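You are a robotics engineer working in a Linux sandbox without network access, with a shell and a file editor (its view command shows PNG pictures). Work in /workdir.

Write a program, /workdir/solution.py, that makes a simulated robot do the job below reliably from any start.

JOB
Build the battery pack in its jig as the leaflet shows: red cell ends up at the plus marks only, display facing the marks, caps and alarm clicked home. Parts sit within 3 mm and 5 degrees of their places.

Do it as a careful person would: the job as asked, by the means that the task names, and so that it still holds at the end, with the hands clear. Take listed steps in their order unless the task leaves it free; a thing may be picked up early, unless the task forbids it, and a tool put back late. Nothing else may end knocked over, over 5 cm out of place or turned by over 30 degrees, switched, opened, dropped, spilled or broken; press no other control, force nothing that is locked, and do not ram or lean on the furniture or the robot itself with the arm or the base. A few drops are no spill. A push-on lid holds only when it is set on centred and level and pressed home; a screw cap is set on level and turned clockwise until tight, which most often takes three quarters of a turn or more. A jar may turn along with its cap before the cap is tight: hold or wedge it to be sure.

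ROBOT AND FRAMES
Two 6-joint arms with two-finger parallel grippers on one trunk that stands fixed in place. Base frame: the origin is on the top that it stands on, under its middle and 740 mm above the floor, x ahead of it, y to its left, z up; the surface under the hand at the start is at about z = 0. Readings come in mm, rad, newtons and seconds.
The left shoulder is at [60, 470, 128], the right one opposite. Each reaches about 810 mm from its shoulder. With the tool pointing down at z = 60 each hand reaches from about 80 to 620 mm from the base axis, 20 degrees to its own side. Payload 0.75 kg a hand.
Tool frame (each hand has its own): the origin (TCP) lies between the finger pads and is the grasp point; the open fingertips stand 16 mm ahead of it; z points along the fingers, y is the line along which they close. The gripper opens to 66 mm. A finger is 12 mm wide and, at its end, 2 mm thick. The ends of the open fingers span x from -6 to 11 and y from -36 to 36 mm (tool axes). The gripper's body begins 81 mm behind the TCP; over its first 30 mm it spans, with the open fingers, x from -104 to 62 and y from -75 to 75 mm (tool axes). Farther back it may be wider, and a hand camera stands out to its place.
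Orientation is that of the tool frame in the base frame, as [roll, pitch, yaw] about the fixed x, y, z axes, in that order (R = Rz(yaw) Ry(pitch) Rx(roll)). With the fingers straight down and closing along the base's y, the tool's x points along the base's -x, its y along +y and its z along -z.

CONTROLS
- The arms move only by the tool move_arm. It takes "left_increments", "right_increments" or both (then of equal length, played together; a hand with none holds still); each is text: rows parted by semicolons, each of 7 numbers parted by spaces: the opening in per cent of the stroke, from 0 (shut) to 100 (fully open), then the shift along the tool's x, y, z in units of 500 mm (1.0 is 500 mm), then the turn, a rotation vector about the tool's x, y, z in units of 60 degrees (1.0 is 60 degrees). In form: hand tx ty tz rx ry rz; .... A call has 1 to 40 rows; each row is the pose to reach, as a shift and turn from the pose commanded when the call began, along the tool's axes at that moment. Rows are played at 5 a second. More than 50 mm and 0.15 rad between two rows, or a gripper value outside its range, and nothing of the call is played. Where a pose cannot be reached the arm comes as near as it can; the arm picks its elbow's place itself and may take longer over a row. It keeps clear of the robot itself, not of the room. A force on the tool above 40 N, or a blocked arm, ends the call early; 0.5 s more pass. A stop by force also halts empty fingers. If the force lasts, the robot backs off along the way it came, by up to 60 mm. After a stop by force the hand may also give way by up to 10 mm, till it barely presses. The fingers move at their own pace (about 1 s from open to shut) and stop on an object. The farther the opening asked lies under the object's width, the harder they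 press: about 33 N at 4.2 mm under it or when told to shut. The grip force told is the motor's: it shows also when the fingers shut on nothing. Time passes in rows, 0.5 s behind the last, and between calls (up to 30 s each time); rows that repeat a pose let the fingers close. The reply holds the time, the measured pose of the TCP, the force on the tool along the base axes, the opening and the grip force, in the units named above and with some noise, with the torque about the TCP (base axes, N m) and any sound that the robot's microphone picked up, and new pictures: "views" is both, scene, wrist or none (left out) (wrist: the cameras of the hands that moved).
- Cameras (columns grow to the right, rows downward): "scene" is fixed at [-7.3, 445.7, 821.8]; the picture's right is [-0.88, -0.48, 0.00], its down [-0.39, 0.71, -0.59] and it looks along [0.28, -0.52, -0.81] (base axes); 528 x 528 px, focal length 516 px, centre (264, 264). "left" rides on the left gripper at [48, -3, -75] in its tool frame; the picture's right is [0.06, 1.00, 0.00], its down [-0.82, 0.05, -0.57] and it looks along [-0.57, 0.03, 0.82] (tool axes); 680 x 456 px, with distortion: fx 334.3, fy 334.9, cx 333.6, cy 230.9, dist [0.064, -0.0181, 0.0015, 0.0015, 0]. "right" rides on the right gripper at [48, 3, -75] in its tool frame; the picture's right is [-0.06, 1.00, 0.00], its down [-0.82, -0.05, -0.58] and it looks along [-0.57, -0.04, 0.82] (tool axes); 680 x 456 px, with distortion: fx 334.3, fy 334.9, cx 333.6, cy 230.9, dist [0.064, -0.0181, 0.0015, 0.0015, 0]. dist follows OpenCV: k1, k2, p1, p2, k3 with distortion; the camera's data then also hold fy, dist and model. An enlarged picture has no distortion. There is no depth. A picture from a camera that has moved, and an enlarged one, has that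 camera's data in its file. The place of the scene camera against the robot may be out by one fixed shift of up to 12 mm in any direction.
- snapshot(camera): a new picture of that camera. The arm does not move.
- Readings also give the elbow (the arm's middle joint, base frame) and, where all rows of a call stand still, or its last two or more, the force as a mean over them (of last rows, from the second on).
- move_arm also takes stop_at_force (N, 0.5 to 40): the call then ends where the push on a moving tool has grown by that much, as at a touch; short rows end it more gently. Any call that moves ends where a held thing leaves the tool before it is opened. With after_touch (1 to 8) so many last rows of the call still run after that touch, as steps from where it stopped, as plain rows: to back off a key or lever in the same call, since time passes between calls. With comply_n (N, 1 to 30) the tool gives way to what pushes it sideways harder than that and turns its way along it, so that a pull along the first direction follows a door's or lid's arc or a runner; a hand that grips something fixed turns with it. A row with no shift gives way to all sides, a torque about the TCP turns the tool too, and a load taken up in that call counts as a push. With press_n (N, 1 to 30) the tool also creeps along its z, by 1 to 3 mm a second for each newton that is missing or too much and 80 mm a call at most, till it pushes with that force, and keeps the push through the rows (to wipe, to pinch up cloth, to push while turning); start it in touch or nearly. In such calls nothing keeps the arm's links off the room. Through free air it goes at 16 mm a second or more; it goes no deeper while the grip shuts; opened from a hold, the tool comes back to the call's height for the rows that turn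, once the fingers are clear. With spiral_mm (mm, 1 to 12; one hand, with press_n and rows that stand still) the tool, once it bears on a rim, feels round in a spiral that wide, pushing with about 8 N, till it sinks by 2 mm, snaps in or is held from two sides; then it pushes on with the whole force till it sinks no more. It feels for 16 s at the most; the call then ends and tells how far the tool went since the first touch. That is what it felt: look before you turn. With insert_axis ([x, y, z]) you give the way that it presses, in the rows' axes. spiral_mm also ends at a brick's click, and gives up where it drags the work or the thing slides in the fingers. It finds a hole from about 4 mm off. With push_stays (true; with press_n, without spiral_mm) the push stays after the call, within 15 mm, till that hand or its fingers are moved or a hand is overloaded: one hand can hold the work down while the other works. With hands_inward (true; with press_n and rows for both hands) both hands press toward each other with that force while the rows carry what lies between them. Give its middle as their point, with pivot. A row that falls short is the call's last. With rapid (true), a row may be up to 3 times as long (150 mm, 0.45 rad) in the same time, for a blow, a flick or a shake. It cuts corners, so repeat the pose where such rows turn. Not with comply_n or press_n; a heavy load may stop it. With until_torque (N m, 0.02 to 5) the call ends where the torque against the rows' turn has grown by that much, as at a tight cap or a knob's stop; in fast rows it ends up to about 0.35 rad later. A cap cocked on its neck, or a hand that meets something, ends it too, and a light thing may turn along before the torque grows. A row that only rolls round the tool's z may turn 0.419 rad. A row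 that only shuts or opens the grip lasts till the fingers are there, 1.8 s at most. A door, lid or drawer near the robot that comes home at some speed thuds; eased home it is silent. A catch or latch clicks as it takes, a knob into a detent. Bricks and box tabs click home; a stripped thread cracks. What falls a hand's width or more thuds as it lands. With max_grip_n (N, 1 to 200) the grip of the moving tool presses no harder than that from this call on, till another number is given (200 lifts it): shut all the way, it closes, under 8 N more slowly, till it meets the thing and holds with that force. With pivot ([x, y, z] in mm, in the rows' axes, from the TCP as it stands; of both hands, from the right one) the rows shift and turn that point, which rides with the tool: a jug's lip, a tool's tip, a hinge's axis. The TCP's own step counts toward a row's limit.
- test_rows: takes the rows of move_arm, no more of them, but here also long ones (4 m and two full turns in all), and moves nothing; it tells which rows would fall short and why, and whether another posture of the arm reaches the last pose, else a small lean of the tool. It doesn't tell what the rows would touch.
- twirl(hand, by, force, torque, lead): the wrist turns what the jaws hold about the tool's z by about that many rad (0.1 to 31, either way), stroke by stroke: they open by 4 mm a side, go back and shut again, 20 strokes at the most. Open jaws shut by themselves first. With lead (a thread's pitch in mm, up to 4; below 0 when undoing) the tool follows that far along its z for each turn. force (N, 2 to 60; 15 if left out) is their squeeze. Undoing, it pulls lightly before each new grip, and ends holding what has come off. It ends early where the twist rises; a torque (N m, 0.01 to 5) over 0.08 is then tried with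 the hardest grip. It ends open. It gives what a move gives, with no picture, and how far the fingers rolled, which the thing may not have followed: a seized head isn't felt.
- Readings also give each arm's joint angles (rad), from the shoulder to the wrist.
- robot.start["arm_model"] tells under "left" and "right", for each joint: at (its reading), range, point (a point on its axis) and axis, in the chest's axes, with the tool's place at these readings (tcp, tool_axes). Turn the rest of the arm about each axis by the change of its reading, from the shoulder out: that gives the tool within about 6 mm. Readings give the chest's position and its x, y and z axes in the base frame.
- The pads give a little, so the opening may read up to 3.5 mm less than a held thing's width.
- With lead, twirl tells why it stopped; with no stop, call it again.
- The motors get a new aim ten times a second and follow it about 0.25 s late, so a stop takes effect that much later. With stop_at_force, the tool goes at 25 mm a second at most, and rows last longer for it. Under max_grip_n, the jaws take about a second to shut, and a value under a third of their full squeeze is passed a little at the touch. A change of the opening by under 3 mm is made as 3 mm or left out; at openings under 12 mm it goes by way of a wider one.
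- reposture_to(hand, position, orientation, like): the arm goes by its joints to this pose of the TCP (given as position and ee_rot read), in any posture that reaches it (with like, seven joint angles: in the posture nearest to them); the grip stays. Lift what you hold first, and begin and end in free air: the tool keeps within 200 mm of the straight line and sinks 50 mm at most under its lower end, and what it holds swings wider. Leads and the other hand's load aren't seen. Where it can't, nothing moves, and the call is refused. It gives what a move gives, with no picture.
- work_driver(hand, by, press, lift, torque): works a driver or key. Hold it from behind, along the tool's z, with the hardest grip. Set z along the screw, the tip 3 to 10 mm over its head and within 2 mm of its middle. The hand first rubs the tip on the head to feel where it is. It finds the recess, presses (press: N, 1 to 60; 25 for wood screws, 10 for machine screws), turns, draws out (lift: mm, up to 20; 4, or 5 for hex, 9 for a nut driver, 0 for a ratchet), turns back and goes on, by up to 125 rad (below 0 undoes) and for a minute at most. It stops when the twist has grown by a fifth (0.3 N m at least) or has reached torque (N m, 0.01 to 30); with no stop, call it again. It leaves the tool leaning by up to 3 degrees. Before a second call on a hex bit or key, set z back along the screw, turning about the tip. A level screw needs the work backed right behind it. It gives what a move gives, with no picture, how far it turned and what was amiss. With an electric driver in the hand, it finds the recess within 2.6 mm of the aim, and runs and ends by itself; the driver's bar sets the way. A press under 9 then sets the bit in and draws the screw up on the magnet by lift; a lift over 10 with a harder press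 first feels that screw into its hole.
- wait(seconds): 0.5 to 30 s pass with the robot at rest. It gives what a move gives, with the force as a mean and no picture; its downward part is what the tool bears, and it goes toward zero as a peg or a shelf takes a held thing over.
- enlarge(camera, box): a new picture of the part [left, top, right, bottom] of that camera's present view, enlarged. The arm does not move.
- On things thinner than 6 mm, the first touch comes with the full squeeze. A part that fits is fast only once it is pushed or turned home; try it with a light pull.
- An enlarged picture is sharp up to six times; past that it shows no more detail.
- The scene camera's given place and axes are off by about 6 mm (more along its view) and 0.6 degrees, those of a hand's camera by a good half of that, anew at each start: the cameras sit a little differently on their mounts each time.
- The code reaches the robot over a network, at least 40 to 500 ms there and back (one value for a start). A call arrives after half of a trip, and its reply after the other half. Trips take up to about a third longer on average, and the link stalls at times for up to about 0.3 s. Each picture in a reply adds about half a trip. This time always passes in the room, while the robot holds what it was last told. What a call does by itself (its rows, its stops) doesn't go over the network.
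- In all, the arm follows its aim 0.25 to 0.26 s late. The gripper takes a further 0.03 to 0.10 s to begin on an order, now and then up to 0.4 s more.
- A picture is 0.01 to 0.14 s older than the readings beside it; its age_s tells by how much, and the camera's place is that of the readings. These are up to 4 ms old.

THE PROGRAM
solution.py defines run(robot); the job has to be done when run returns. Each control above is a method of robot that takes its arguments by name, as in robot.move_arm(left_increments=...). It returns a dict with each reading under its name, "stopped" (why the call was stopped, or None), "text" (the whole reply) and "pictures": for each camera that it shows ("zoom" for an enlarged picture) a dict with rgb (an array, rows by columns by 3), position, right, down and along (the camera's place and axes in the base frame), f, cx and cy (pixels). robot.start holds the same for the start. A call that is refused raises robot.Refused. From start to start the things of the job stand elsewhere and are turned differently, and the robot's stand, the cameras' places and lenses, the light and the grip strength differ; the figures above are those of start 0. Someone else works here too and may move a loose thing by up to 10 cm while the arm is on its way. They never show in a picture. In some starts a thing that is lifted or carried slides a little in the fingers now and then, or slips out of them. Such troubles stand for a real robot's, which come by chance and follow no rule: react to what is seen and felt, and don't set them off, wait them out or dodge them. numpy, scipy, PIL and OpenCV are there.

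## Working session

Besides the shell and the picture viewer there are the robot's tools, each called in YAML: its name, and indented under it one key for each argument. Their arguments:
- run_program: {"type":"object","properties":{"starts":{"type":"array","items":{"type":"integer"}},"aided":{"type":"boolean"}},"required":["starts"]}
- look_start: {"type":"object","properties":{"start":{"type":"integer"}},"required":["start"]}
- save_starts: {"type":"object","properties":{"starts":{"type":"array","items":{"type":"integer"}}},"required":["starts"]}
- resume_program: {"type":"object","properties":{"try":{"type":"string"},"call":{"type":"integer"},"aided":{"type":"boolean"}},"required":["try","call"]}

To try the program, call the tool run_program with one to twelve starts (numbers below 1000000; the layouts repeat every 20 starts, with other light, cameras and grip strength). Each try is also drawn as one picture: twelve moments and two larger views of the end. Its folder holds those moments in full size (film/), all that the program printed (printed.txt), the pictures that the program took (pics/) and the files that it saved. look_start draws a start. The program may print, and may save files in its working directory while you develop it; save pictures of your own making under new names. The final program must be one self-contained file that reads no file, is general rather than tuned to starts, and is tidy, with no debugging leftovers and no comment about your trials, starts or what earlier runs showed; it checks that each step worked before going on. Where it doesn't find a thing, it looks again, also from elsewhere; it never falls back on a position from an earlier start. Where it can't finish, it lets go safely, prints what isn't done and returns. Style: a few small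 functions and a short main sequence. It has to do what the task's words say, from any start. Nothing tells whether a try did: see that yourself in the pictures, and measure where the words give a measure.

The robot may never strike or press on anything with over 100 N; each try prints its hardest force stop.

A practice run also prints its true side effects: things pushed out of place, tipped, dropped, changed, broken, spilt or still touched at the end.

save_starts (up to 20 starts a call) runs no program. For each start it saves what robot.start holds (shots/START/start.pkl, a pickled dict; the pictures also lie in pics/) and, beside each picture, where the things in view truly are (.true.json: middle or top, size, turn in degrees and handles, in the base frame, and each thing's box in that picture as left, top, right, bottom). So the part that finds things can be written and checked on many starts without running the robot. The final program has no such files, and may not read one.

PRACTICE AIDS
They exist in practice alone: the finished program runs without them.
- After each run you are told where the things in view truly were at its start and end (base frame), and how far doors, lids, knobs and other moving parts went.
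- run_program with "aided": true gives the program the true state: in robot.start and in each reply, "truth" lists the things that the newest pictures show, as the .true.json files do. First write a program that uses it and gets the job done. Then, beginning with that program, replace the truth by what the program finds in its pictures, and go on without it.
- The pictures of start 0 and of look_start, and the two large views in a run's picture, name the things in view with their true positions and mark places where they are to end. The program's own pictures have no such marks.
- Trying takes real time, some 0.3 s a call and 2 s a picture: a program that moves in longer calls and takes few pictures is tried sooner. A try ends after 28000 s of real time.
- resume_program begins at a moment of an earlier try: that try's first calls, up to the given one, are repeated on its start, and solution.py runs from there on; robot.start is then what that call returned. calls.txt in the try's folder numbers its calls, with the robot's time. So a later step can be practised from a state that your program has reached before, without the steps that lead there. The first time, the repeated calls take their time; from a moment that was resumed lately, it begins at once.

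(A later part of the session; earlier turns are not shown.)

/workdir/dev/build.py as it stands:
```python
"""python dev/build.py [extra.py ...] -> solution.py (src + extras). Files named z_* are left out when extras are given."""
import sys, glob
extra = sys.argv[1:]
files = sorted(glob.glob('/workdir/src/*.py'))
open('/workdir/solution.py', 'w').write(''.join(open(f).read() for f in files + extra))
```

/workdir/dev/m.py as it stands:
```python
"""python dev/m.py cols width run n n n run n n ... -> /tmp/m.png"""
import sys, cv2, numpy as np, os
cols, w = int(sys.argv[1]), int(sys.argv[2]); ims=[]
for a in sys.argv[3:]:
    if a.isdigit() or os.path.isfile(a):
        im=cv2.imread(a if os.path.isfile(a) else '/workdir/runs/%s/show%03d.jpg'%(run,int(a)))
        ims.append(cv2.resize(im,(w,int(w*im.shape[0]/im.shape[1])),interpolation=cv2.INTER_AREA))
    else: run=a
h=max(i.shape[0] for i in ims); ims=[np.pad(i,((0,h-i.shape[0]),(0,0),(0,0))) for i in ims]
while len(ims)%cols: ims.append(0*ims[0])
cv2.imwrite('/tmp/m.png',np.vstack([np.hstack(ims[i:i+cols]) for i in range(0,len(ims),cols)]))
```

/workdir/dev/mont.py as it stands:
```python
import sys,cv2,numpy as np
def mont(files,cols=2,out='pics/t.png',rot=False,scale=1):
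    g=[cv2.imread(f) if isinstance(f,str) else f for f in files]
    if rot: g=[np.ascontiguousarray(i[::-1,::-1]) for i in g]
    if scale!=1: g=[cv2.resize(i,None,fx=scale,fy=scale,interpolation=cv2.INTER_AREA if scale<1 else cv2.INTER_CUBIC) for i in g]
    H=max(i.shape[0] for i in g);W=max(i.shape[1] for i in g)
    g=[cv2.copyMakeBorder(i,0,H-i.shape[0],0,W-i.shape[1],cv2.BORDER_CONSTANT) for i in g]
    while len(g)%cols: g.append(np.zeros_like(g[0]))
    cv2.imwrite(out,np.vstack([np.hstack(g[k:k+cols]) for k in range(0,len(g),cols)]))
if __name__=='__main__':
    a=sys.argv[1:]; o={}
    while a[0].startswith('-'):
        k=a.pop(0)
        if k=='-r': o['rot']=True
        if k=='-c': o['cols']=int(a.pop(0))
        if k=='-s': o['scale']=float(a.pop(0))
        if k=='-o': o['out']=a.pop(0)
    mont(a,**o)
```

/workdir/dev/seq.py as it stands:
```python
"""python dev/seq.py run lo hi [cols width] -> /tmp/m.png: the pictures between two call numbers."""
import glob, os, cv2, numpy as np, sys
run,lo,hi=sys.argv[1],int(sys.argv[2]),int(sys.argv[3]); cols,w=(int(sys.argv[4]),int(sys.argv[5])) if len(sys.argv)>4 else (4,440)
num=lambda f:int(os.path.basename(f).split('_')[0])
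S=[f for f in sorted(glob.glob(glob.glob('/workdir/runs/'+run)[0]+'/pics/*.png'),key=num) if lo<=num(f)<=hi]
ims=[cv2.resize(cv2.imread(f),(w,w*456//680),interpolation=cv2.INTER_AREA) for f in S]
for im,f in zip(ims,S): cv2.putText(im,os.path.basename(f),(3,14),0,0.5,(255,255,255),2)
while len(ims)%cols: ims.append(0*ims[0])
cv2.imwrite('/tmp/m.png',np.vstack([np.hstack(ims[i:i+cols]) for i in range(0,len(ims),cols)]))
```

View /tmp/m.png

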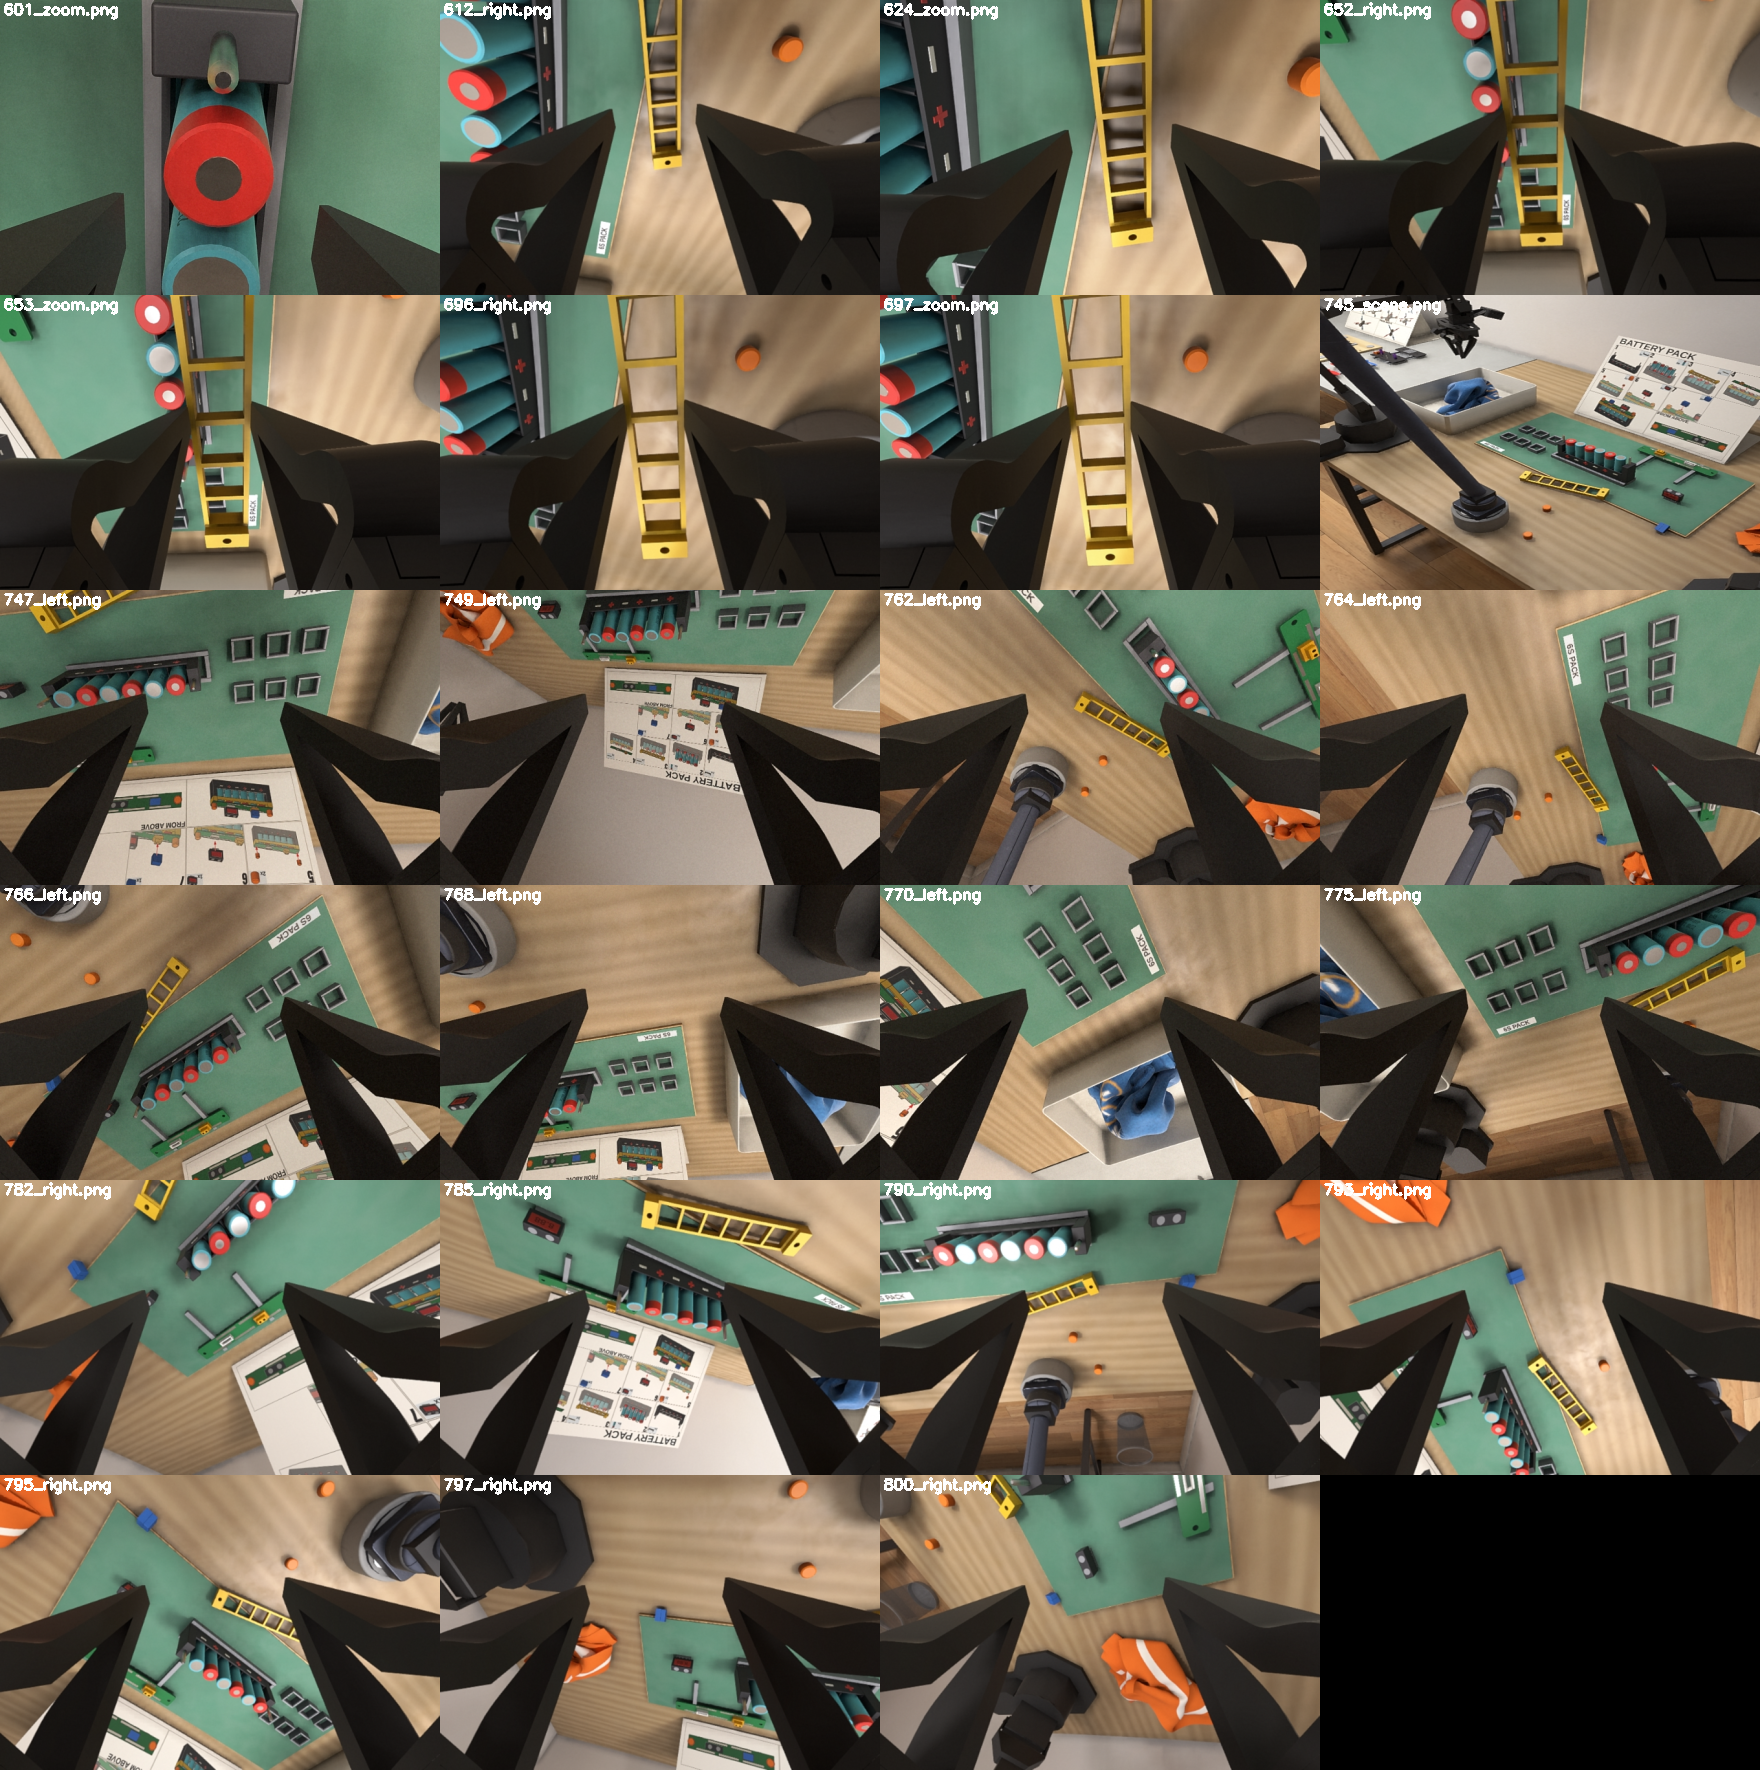

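```bash
cd /workdir; python dev/seq.py 020_start226 1440 1760 5 340; python - <<'EOF'
import cv2
im=cv2.imread('/tmp/m.png'); h=340*456//680
cv2.imwrite('/tmp/m.png',im[:5*h])
EOF
cp /tmp/m.png /tmp/m1.png; python dev/seq.py 020_start238 1163 1430 5 340
```

```text
(no output)
```

View /tmp/m1.png

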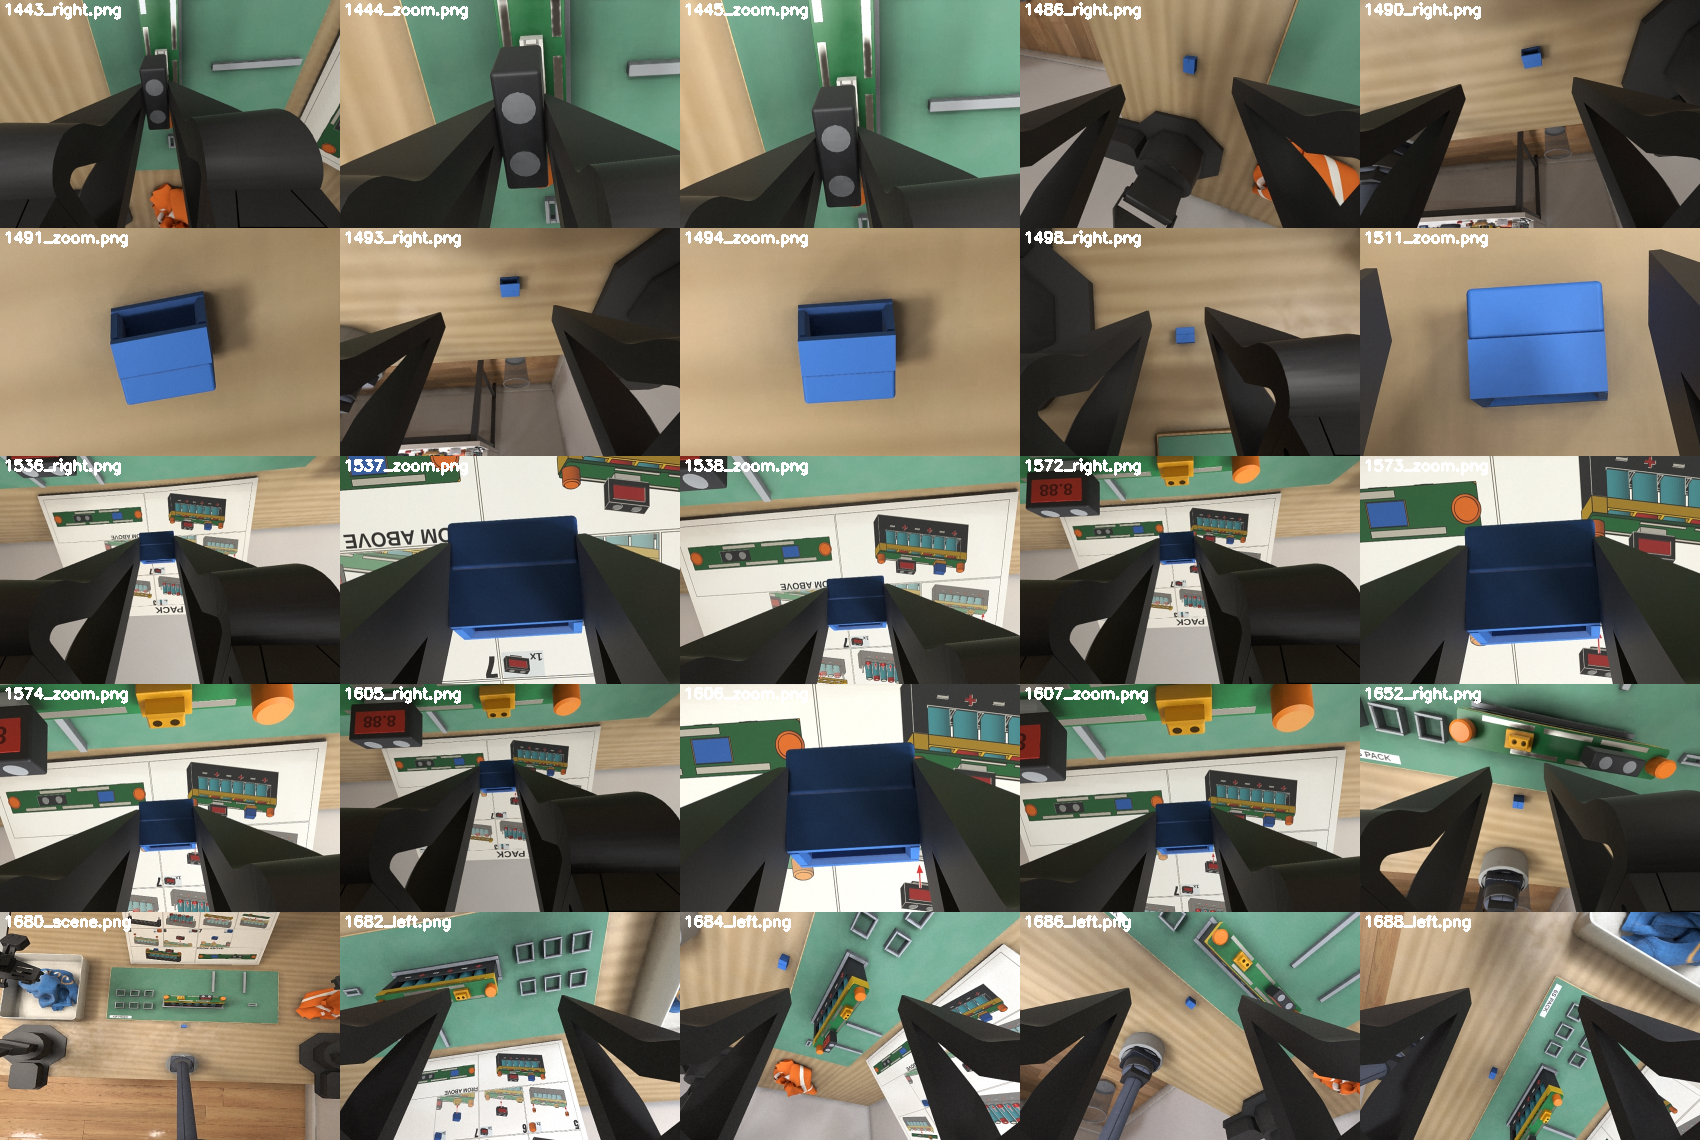

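View /tmp/m.png

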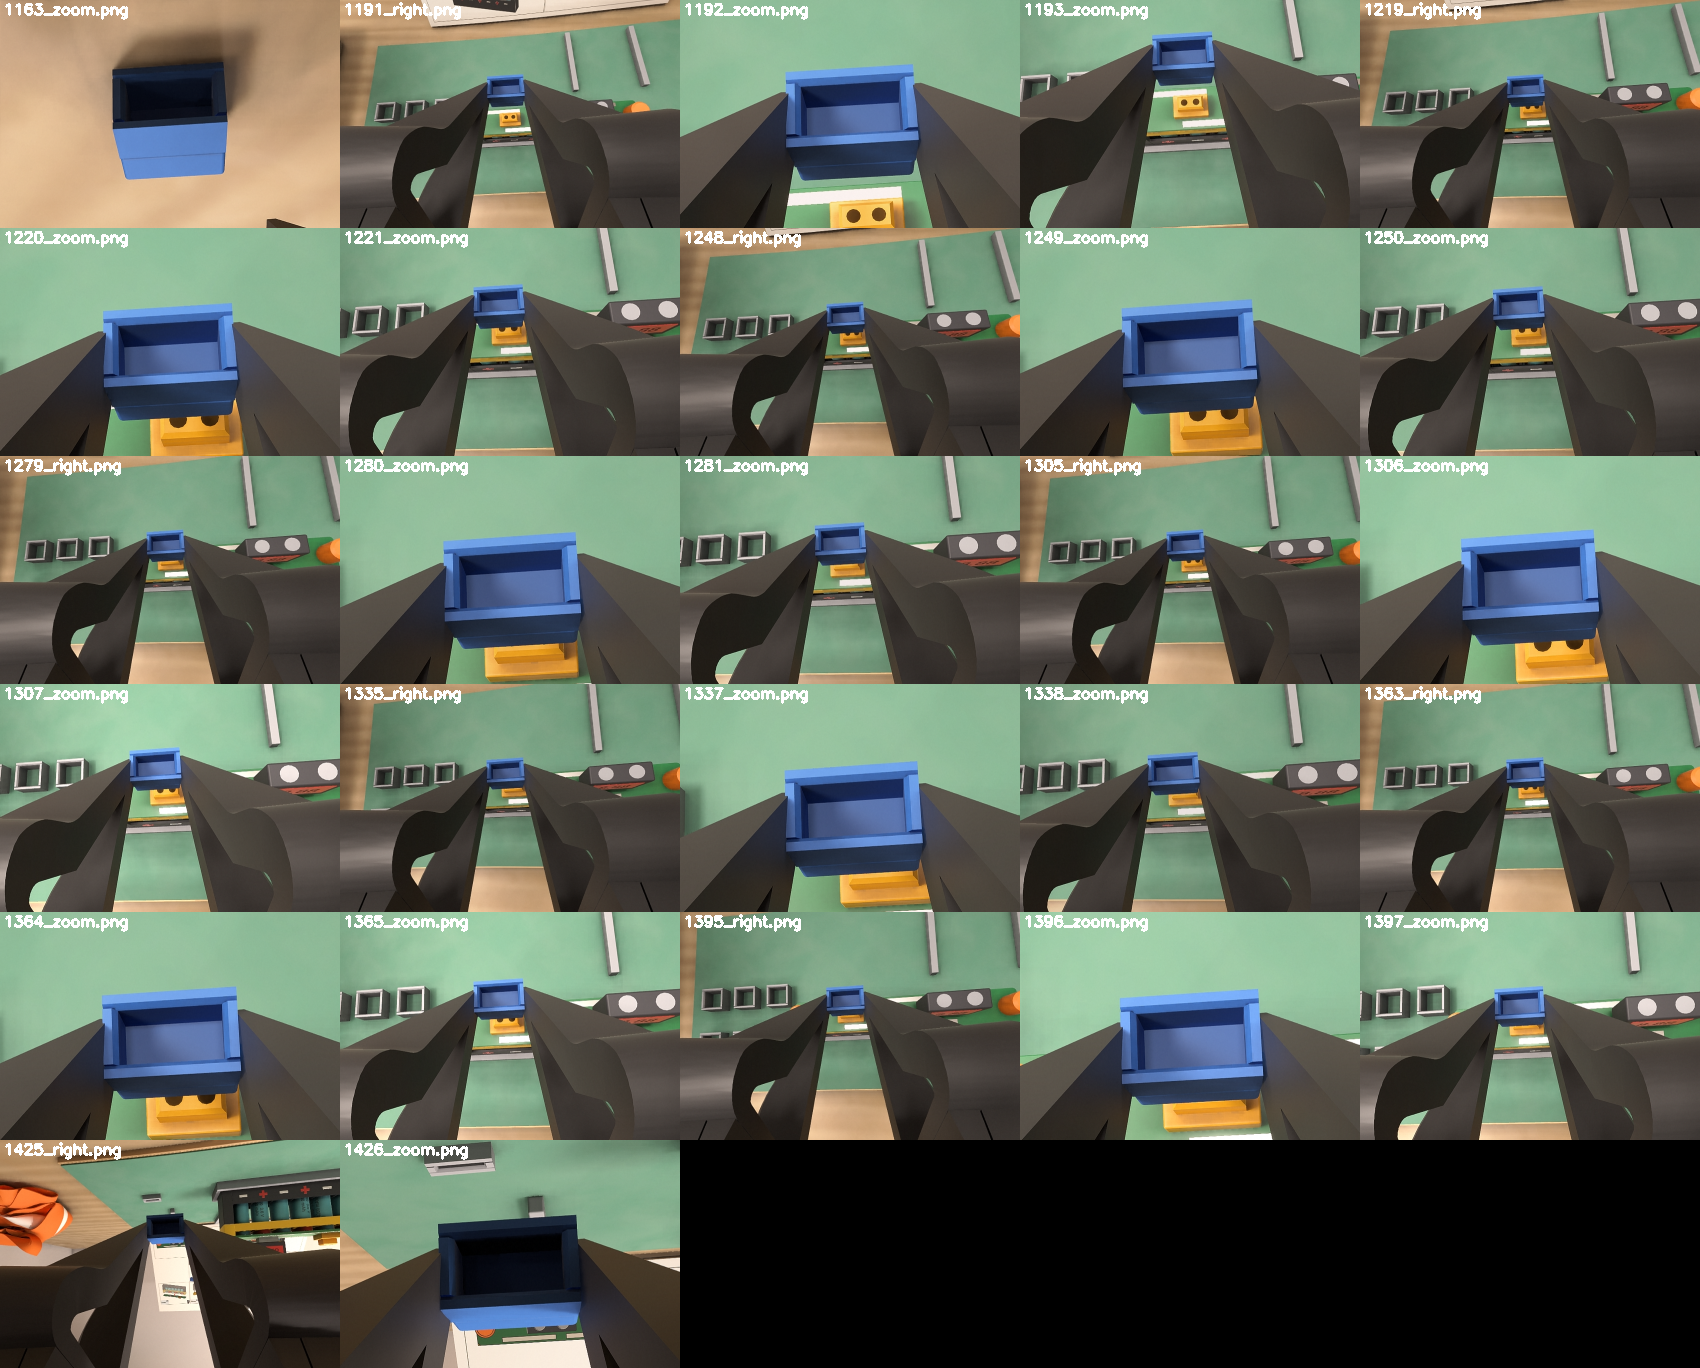

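```bash
cd /workdir; python dev/build.py dev/dbg.py; P=runs/020_start226/pics; python dev/m.py 5 340 $P/1732_zoom.png $P/1736_zoom.png $P/1741_left.png $P/1754_zoom.png $P/1819_zoom.png $P/1822_zoom.png $P/1832_left.png $P/1845_zoom.png $P/1860_left.png $P/1876_zoom.png $P/1963_left.png $P/1978_zoom.png $P/1995_right.png $P/2010_zoom.png $P/2101_zoom.png
```

```text
(no output)
```

View /tmp/m.png

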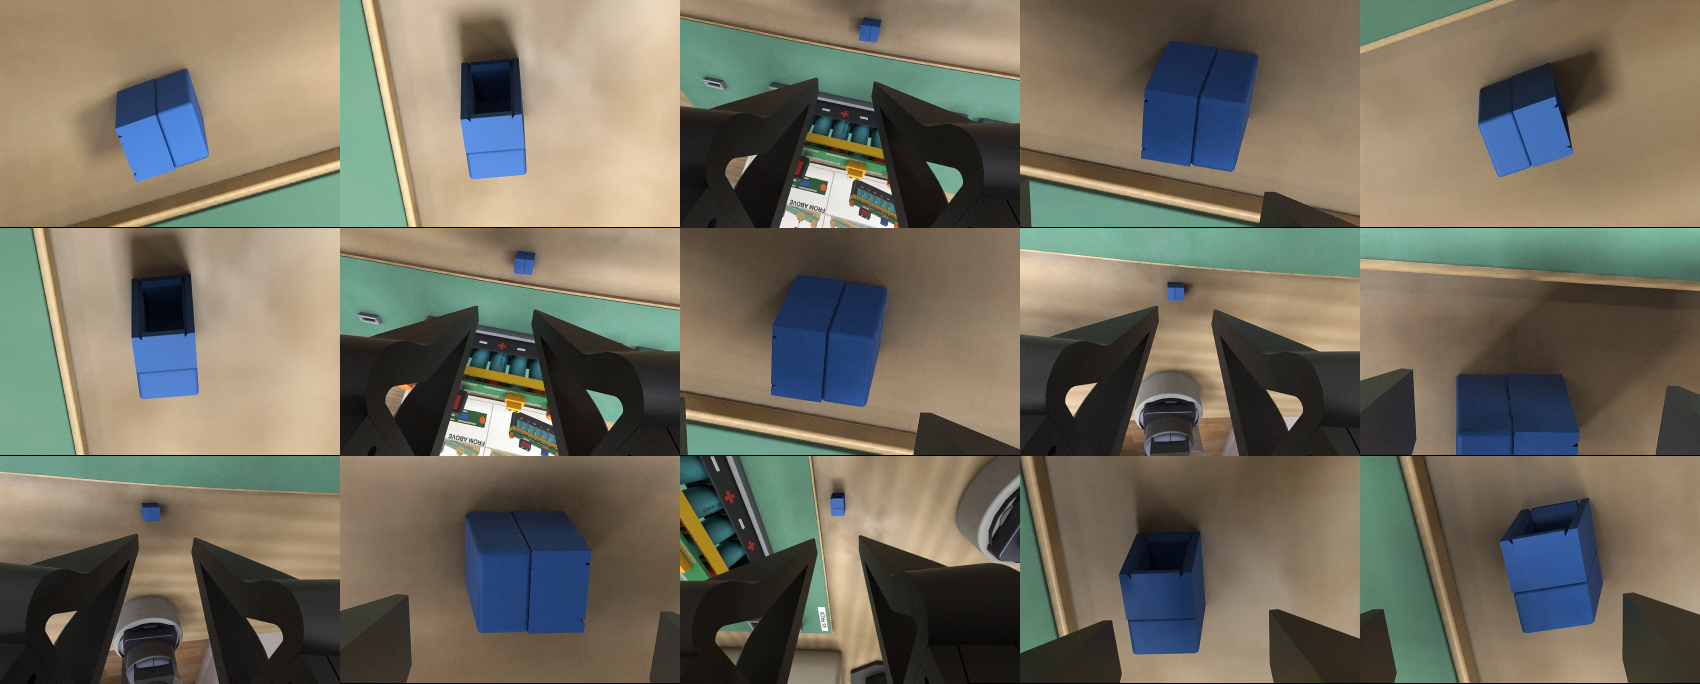

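run_program:
  starts: [226,234,238]
  aided: true

```text
start 226: the program ran to its end; ended at 2697 s after 1761 calls; force stops 0; side effects: none; picture: runs/021_start226/film.png
truly, at the start (base frame, mm): battery cell middle [296.0, 285.0, 10.0], turned 0.0 degrees; battery cell middle [265.0, 117.0, 44.0], turned -65.0 degrees; battery cell middle [387.0, 183.0, 44.0], turned -116.0 degrees; battery cell middle [265.0, 162.0, 44.0], turned -15.0 degrees; battery cell middle [382.0, 44.0, 44.0], turned 106.0 degrees; battery cell middle [325.0, 207.0, 44.0], turned 35.0 degrees; cell spacer middle [183.0, 36.0, 15.0], turned -67.0 degrees; contact board middle [423.0, -137.0, 27.0], turned -90.0 degrees; lock cap middle [142.0, -131.0, 7.0], turned 78.0 degrees; lock cap middle [81.0, -146.0, 7.0], turned -22.0 degrees; socket cap middle [92.0, -260.0, 7.0], turned -92.0 degrees; voltage alarm middle [276.0, -148.0, 16.0], turned -92.0 degrees; cell case middle [282.0, -25.0, 52.0], turned -90.0 degrees; green project board middle [327.0, -25.0, 12.0], turned -90.0 degrees; battery pack leaflet middle [579.0, -21.0, 133.0], turned -89.0 degrees; blue club t-shirt middle [342.0, 428.0, 39.0], its own corners (two of the hem, then the upper outer ends) [[347.0, 509.0, 6.0], [364.0, 433.0, 5.0], [243.0, 412.0, 5.0], [415.0, 488.0, 7.0]], the middle of its top edge [289.0, 336.0, 6.0], 17% lying open
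truly, at the end (base frame, mm): battery cell middle [283.0, 38.0, 48.0], turned -167.0 degrees; battery cell middle [283.0, 13.0, 48.0], turned -103.0 degrees; battery cell middle [283.0, -12.0, 48.0], turned 80.0 degrees; cell spacer middle [283.0, -24.0, 75.0], turned 90.0 degrees; contact board middle [283.0, -24.0, 92.0], turned -90.0 degrees; lock cap middle [283.0, -108.0, 94.0], turned 79.0 degrees; lock cap middle [283.0, 59.0, 94.0], turned -142.0 degrees; socket cap middle [283.0, 16.0, 102.0], turned -90.0 degrees; voltage alarm middle [283.0, -56.0, 102.0], turned -90.0 degrees; blue club t-shirt middle [342.0, 428.0, 39.0], its own corners (two of the hem, then the upper outer ends) [[347.0, 509.0, 6.0], [364.0, 433.0, 5.0], [243.0, 412.0, 5.0], [415.0, 488.0, 7.0]], the middle of its top edge [289.0, 336.0, 6.0], 17% lying open; shirt tub middle [332.0, 437.0, 43.0], turned 180.0 degrees; landing pad middle [308.0, -463.0, 24.0], its own corners [[316.0, -469.0, 1.0], [233.0, -375.0, 10.0], [296.0, -412.0, 90.0], [411.0, -577.0, 1.0]], 19% lying open; cell case middle [283.0, -24.0, 52.0], turned -90.0 degrees; green project board middle [327.0, -25.0, 12.0], turned -90.0 degrees
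Trying again: the socket cap is not home.
The pack is built.

start 234: the program ran to its end; ended at 1551 s after 1190 calls; force stops 0; side effects: none; picture: runs/021_start234/film.png
truly, at the start (base frame, mm): battery cell middle [162.0, 154.0, 35.0], turned 178.0 degrees; battery cell middle [265.0, 117.0, 44.0], turned -65.0 degrees; battery cell middle [325.0, 162.0, 44.0], turned -40.0 degrees; battery cell middle [265.0, 162.0, 44.0], turned -15.0 degrees; battery cell middle [350.0, 108.0, 44.0], turned 55.0 degrees; battery cell middle [325.0, 207.0, 44.0], turned 35.0 degrees; cell spacer middle [186.0, -30.0, 15.0], turned 107.0 degrees; contact board middle [423.0, -137.0, 27.0], turned -90.0 degrees; lock cap middle [100.0, -67.0, 7.0], turned 23.0 degrees; lock cap middle [13.0, -104.0, 7.0], turned -117.0 degrees; socket cap middle [192.0, -257.0, 12.0], turned -180.0 degrees; voltage alarm middle [285.0, -215.0, 25.0], turned -90.0 degrees; cell case middle [282.0, -25.0, 52.0], turned -90.0 degrees; green project board middle [327.0, -25.0, 12.0], turned -90.0 degrees; battery pack leaflet middle [587.0, -3.0, 133.0], turned -90.0 degrees; blue club t-shirt middle [342.0, 426.0, 39.0], its own corners (two of the hem, then the upper outer ends) [[346.0, 507.0, 6.0], [365.0, 431.0, 5.0], [243.0, 410.0, 5.0], [415.0, 487.0, 7.0]], the middle of its top edge [289.0, 334.0, 6.0], 17% lying open
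truly, at the end (base frame, mm): battery cell middle [283.0, 38.0, 48.0], turned -172.0 degrees; battery cell middle [283.0, -37.0, 48.0], turned -42.0 degrees; battery cell middle [283.0, -12.0, 48.0], turned -77.0 degrees; battery cell middle [283.0, 13.0, 48.0], turned -106.0 degrees; battery cell middle [283.0, -62.0, 48.0], turned 137.0 degrees; battery cell middle [283.0, -87.0, 48.0], turned 87.0 degrees; cell spacer middle [282.0, -24.0, 75.0], turned 90.0 degrees; contact board middle [283.0, -24.0, 92.0], turned -90.0 degrees; lock cap middle [282.0, 59.0, 94.0], turned 2.0 degrees; lock cap middle [283.0, -108.0, 94.0], turned 179.0 degrees; socket cap middle [283.0, 16.0, 102.0], turned 90.0 degrees; voltage alarm middle [283.0, -56.0, 102.0], turned -90.0 degrees; blue club t-shirt middle [342.0, 426.0, 39.0], its own corners (two of the hem, then the upper outer ends) [[346.0, 507.0, 6.0], [365.0, 431.0, 5.0], [243.0, 410.0, 5.0], [415.0, 487.0, 7.0]], the middle of its top edge [289.0, 334.0, 6.0], 17% lying open; shirt tub middle [332.0, 435.0, 43.0], turned -180.0 degrees; landing pad middle [308.0, -463.0, 24.0], its own corners [[316.0, -469.0, 1.0], [233.0, -375.0, 10.0], [296.0, -412.0, 90.0], [411.0, -577.0, 1.0]], 19% lying open; cell case middle [282.0, -24.0, 52.0], turned -90.0 degrees
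The pack is built.

start 238: the program ran to its end; ended at 1969 s after 1369 calls; force stops 0; side effects: none; picture: runs/021_start238/film.png
truly, at the start (base frame, mm): battery cell middle [210.0, 227.0, 44.0], turned -99.0 degrees; battery cell middle [265.0, 117.0, 44.0], turned -65.0 degrees; battery cell middle [388.0, 148.0, 44.0], turned 87.0 degrees; battery cell middle [265.0, 162.0, 44.0], turned -15.0 degrees; battery cell middle [360.0, 105.0, 44.0], turned -160.0 degrees; battery cell middle [325.0, 207.0, 44.0], turned 35.0 degrees; cell spacer middle [363.0, -137.0, 26.0], turned -90.0 degrees; contact board middle [423.0, -137.0, 27.0], turned -90.0 degrees; lock cap middle [162.0, -147.0, 7.0], turned -151.0 degrees; lock cap middle [186.0, -245.0, 8.0], turned 86.0 degrees; socket cap middle [140.0, -231.0, 7.0], turned -141.0 degrees; voltage alarm middle [309.0, -153.0, 16.0], turned -59.0 degrees; cell case middle [282.0, -25.0, 52.0], turned -90.0 degrees; green project board middle [327.0, -25.0, 12.0], turned -90.0 degrees; battery pack leaflet middle [589.0, -54.0, 133.0], turned -90.0 degrees; blue club t-shirt middle [342.0, 426.0, 39.0], its own corners (two of the hem, then the upper outer ends) [[347.0, 507.0, 6.0], [365.0, 431.0, 5.0], [244.0, 410.0, 5.0], [415.0, 487.0, 7.0]], the middle of its top edge [289.0, 334.0, 6.0], 17% lying open
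truly, at the end (base frame, mm): battery cell middle [283.0, 37.0, 48.0], turned 153.0 degrees; battery cell middle [283.0, 12.0, 48.0], turned 55.0 degrees; battery cell middle [283.0, -13.0, 48.0], turned -54.0 degrees; battery cell middle [283.0, -38.0, 48.0], turned 2.0 degrees; battery cell middle [283.0, -62.0, 48.0], turned -89.0 degrees; battery cell middle [283.0, -88.0, 48.0], turned 86.0 degrees; cell spacer middle [283.0, -25.0, 75.0], turned -90.0 degrees; contact board middle [282.0, -25.0, 92.0], turned -90.0 degrees; lock cap middle [283.0, 58.0, 94.0], turned -13.0 degrees; lock cap middle [283.0, -109.0, 94.0], turned -47.0 degrees; socket cap middle [282.0, 15.0, 102.0], turned 90.0 degrees; voltage alarm middle [282.0, -57.0, 102.0], turned -90.0 degrees; blue club t-shirt middle [342.0, 426.0, 39.0], its own corners (two of the hem, then the upper outer ends) [[347.0, 507.0, 6.0], [365.0, 431.0, 5.0], [244.0, 410.0, 5.0], [415.0, 487.0, 7.0]], the middle of its top edge [289.0, 334.0, 6.0], 17% lying open; shirt tub middle [332.0, 435.0, 43.0], turned 180.0 degrees; landing pad middle [307.0, -463.0, 24.0], its own corners [[316.0, -469.0, 1.0], [233.0, -375.0, 10.0], [296.0, -412.0, 90.0], [411.0, -577.0, 1.0]], 19% lying open; cell case middle [283.0, -25.0, 52.0], turned -90.0 degrees
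Trying again: the right arm was stopped (stopped in row 1 (right hand): the held thing left the tool; the commanded pose is now the measured one).
Trying again: the socket cap is not where it was.
The pack is built.
```

```bash
cd /workdir; grep -v '^    step' runs/021_start226/debug.txt | awk '/MOVE alarm/{f=1} f' | cut -c1-170 | tail -n 95 | head -75; cat dev/lib.py
```

```text
  [show 53]
  aim share 0.64 [-0.14 -0.51 -0.  ]
  [show 54]
  left 0.4 False
  TEXT 2088.7 None ['heard: snap']
  pressed, left -0.6 True
  sight right share 0.92 [-0.09 -0.    0.    0.13 -0.17  0.09] [0.76 0.98 0.96 0.23 0.17 0.16]
  sight right share 0.65 [ 1.95  1.48 -2.99  0.12 -0.48 -0.63] [0.66 0.57 0.73 0.11 0.11 0.15]
socket cap [  93.47 -269.21    7.35] total 0.74 quality 0.91
   merits [0.83 0.78 0.75 0.74]
   merits [0.83 0.83 0.8  0.8 ]
  [show 55]
  way up [  92.73 -269.06    7.88] [-1.    0.04 -0.03] merit 0.83
  sight right share 0.00  
   merits [0.83 0.68 0.67 0.61]
   merits [0.75 0.75 0.72 0.71]
  [show 56]
  way up [  92.08 -270.27    9.52] [0.52 0.1  0.85] merit 0.75
MOVE socket cap [  92.08 -270.27    9.52] right cost 3.9 True t 2130.5 tilts 22 10 width 21.0 cpu 201
  sight right share 0.80 [ 1.09  1.13 -2.06  0.23 -0.3  -0.16] [0.7  0.54 0.69 0.16 0.16 0.11]
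  refit share 0.49 [ 2.38  0.84 -1.07 -4.13 -6.1  -3.73] wide 4
  [show 57]
  gripped 21.0 of 21.0 [-0.07 -0.36 -1.01  0.16 -0.03 -0.05]
  sight right share 0.70 [-0.2   0.69 -0.04  0.22 -0.07  0.03] [0.36 0.51 0.21 0.13 0.07 0.04]
  refit share 0.60 [-2.8   1.02  8.61 -3.79  3.63 -0.64] wide 4
  [show 58]
  aim share 0.91 [ 0.1   0.58 -0.  ]
  [show 59]
  left -2.6 False
  pressed, left -2.7 False
  sight right share 0.59 [-0.16  0.88  0.96  0.   -0.21  0.1 ] [0.49 0.52 0.28 0.14 0.09 0.05]
  pressed from above [-0.48 -0.37 -2.02] False
TROUBLE the socket cap is not home
  sight left share 0.65 [-1.06 -0.29 -0.39 -0.03  0.09 -0.01] [0.62 0.7  0.36 0.12 0.09 0.06]
  sight left share 0.78 [-0.69  0.57 -0.24  0.12  0.06  0.13] [0.58 0.59 0.42 0.08 0.09 0.1 ]
  sight left share 0.66 [-0.06  1.43  0.61  0.26  0.01 -0.02] [0.58 0.67 0.46 0.13 0.09 0.05]
  sight left share 0.81 [-0.42 -0.52  0.94 -0.05  0.03  0.06] [0.72 0.61 0.54 0.07 0.11 0.09]
  sight left share 0.77 [-1.12 -0.1  -0.42  0.    0.06 -0.05] [0.66 0.67 0.42 0.1  0.1  0.07]
  sight left share 0.75 [ 0.18 -1.07 -0.87 -0.02 -0.09 -0.09] [0.78 0.72 0.69 0.1  0.1  0.08]
  sight left share 0.64 [-0.18 -1.21 -0.91 -0.07  0.07 -0.12] [0.72 0.76 0.43 0.13 0.13 0.1 ]
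  sight left share 0.59 [ 0.47  0.55 -0.3   0.14 -0.06  0.01] [0.74 0.76 0.48 0.13 0.13 0.1 ]
  sight right share 0.69 [ 0.64 -0.66 -0.32 -0.12 -0.16 -0.06] [0.5  0.67 0.38 0.12 0.07 0.04]
  sight right share 0.72 [-0.46  0.71  0.4   0.03  0.04  0.08] [0.62 0.62 0.38 0.08 0.09 0.09]
  sight right share 0.67 [-0.86  0.77 -0.14 -0.03  0.    0.08] [0.61 0.72 0.49 0.13 0.09 0.07]
  sight right share 0.72 [-1.02  0.77 -0.08  0.01 -0.02  0.17] [0.7  0.63 0.61 0.08 0.1  0.09]
  sight right share 0.75 [ 1.26 -0.29  0.07 -0.04 -0.21 -0.04] [0.68 0.67 0.43 0.1  0.1  0.07]
  sight right share 0.77 [ 0.25  0.82 -2.54  0.29 -0.13  0.2 ] [0.81 0.7  0.74 0.11 0.11 0.1 ]
  sight right share 0.62 [ 0.3   0.61 -1.86  0.07 -0.17 -0.06] [0.7  0.76 0.5  0.13 0.12 0.08]
  sight right share 0.69 [-1.03  0.89  0.33  0.1   0.01  0.08] [0.61 0.68 0.46 0.12 0.1  0.07]
socket cap [103.22  29.56   8.8 ] total 1.14 quality 0.78
  sight left share 0.77 [ 1.26 -0.81  1.01 -0.08 -0.2   0.07] [0.58 0.59 0.43 0.07 0.1  0.12]
  sight left share 0.00  
socket cap [104.49  29.75   9.27] total 0.68 quality 0.85
   merits [0.67 0.66 0.56 0.39]
   merits [0.66 0.66 0.21 0.21]
  [show 60]
  way up [104.49  29.79   8.92] [ 0.01  0.   -1.  ] merit 0.66
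  sight left share 0.82 [ 2.62 -1.07  2.29 -0.16 -0.37  0.04] [0.5  0.55 0.45 0.06 0.1  0.12]
   merits [0.66 0.56 0.39 0.33]
   merits [0.64 0.25 0.25 0.05]
  [show 61]
  way up [105.85  28.39   7.33] [-0.    0.01 -1.  ] merit 0.64
MOVE socket cap [105.85  28.39   7.33] left cost 37.8 False t 2441.2 tilts 50 40 width 21.0 cpu 229
  sight left share 0.92 [ 0.28  0.11 -0.19  0.15 -0.09  0.1 ] [0.68 0.84 0.9  0.14 0.07 0.15]
  refit share 0.68 [-0.85  0.91  1.79 -0.37 -0.34  0.34] wide 1
  [show 62]
  gripped 20.2 of 21.0 [-1.49  0.36  0.57  0.12  0.    0.11]
  sight left share 0.67 [-1.95 -0.59 -0.55 -0.29  0.4   0.31] [0.6  0.59 0.48 0.16 0.12 0.07]
  refit share 0.70 [ 0.67 -0.02 -0.75  0.57  0.07  0.44] wide 1
  [show 63]
  sight left share 0.80 [ 0.22 -0.25  0.75 -0.03 -0.04  0.03] [0.59 0.51 0.41 0.07 0.11 0.08]
  sight left share 0.94 [-0.04  0.09  0.06 -0.02  0.02 -0.02] [0.97 0.78 0.9  0.21 0.19 0.14]
socket cap [142.38 162.99   7.35] total 0.74 quality 0.92
   merits [0.81 0.53 0.52 0.47]
   merits [0.82 0.82 0.81 0.6 ]
import sys, json, pickle, glob, os, time
OFFLINE=True
sys.path.insert(0, '/workdir/dev')
from mont import mont
for f in [g[9:] for g in sorted(glob.glob('/workdir/src/*.py'))]:
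    exec(compile(open('/workdir/' + f).read(), f, 'exec'))
exec(open('/workdir/dev/dbg.py').read())
def loadpic(png):
    d = json.load(open(png[:-4] + '.json')); d['rgb'] = np.ascontiguousarray(cv2.imread(png)[:, :, ::-1]); return d
def overlay(view, bodies, scale=2, crop=None):
    im = cv2.resize(view.rgb[:, :, ::-1], None, fx=scale, fy=scale, interpolation=cv2.INTER_CUBIC)
    for i, (s, at) in enumerate(bodies):
        _, px, n, pa = visible_edges(view, s, at, bodies[:i] + bodies[i + 1:])
        for p in (px + 0.5) * scale - 0.5:
            cv2.circle(im, tuple(np.int32(np.rint(p * 16))), 16, (255, 0, 255), -1, cv2.LINE_AA, 4)
    if crop: im = im[int(crop[1] * scale):int(crop[3] * scale), int(crop[0] * scale):int(crop[2] * scale)]
    return im
def locate(view, shape, at, sigma, others=(), coarse=True):
    frame = pose(view.eye)
    new, share, info = fit(shape, at, [view], sigma, others, frame, coarse)
    view.pose = at @ inv(new) @ view.pose
    return share, info
from scipy.spatial import cKDTree
def bundle(make, D, free, items, spacing, widths=(4,4,3,3,2.5,2,1.5,1.2), sigd=1.0, span=14):
    D = dict(D); D0 = dict(D)
    for it, width in enumerate(widths):
        S = Shape(make(D), spacing)
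        T0 = np.array(make(D), float)[:, :6]
        dT = [(np.array(make({**D, k: D[k] + 0.01}), float)[:, :6] - T0) / 0.01 for k in free]
        K = len(free); A = np.eye(K) / sigd ** 2 * 10.0; b = -np.array([D[k] - D0[k] for k in free]) / sigd ** 2 * 10; sh = []; back = []
        for I in items:
            at = I['at']; R_, J_, W_, E_ = [], [], [], []
            for v in I['views']:
                pt, px, n, pa = visible_edges(v, S, at, I.get('others', ()))
                if len(pt) < 10: continue
                loc = apply(inv(at), pt)
                corner, rounded, _ = S.edges_from(apply(inv(at), v.eye))
                idx = cKDTree(rounded).query(loc)[1]; loc = corner[idx]
                own = np.where(idx < len(S.edges[3]), S.edges[3][np.minimum(idx, len(S.edges[3]) - 1)], np.abs(S.gaps(loc) + 1e3 * ~S.round).argmin(1))
                c = np.clip((loc - S.lo[own]) / (S.hi[own] - S.lo[own]), 0, 1)
                rows = edge_rows(v, pt, n, at)
                J_.append(np.stack([((d[own, :3] * (1 - c) + d[own, 3:] * c) * rows[:, :3]).sum(1) for d in dT], 1)); R_.append(rows)
                st, w = edge_response(v, px, n, pa, span)
                where, worth = nearest_peaks(st, w, np.zeros(len(px)), width); W_.append(worth); E_.append(where)
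            if not R_: continue
            rows, Jd, worth, where = map(np.concatenate, (R_, J_, W_, E_)); sh.append(worth.mean())
            Hc = (rows.T * worth) @ rows + np.diag(1 / np.square(I.get('sigma', [2, 2, 2, 1, 1, 1]), dtype=float)); Hx = (Jd.T * worth) @ rows; g = (rows.T * worth) @ where
            A += (Jd.T * worth) @ Jd - Hx @ np.linalg.solve(Hc, Hx.T)
            b += (Jd.T * worth) @ where - Hx @ np.linalg.solve(Hc, g); back.append((I, Hc, Hx, g))
        d = np.linalg.solve(A, b)
        for k, x in zip(free, d): D[k] = round(float(D[k] + x), 3)
        for I, Hc, Hx, g in back: I['at'] = I['at'] @ step(np.linalg.solve(Hc, g - Hx.T @ d))
    print('share', np.array(sh), 'last change %.2f' % np.abs(d).max())
    print(', '.join('%s=%.2f' % (k, v) for k, v in D.items()))
    return D
def zviews(l):
    vs = [View(z) for z in l['zooms']]; full = View(l['r']['pictures'][l['side']])
    m = cv2.dilate(MASKS[l['side']].astype(np.uint8), np.ones((3, 3)))
    for v in vs:
        v.rel = inv(full.pose) @ v.pose
        g = np.dstack(np.meshgrid(np.arange(v.rgb.shape[1]), np.arange(v.rgb.shape[0])))
        v.open[sample(m, (g - v.centre) / v.f * full.f + full.centre, cv2.INTER_NEAREST) > 0] = 0
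    full.open[m > 0] = 0
    return full, vs
MASKS = pickle.load(open('/workdir/dev/masks.pkl', 'rb'))
def finger_mask(pics):
    m = np.percentile([View(p).rgb.max(2) for p in pics], 80, axis=0) < 95
    return cv2.dilate(m.astype(np.uint8), np.ones((9, 9))) > 0
```

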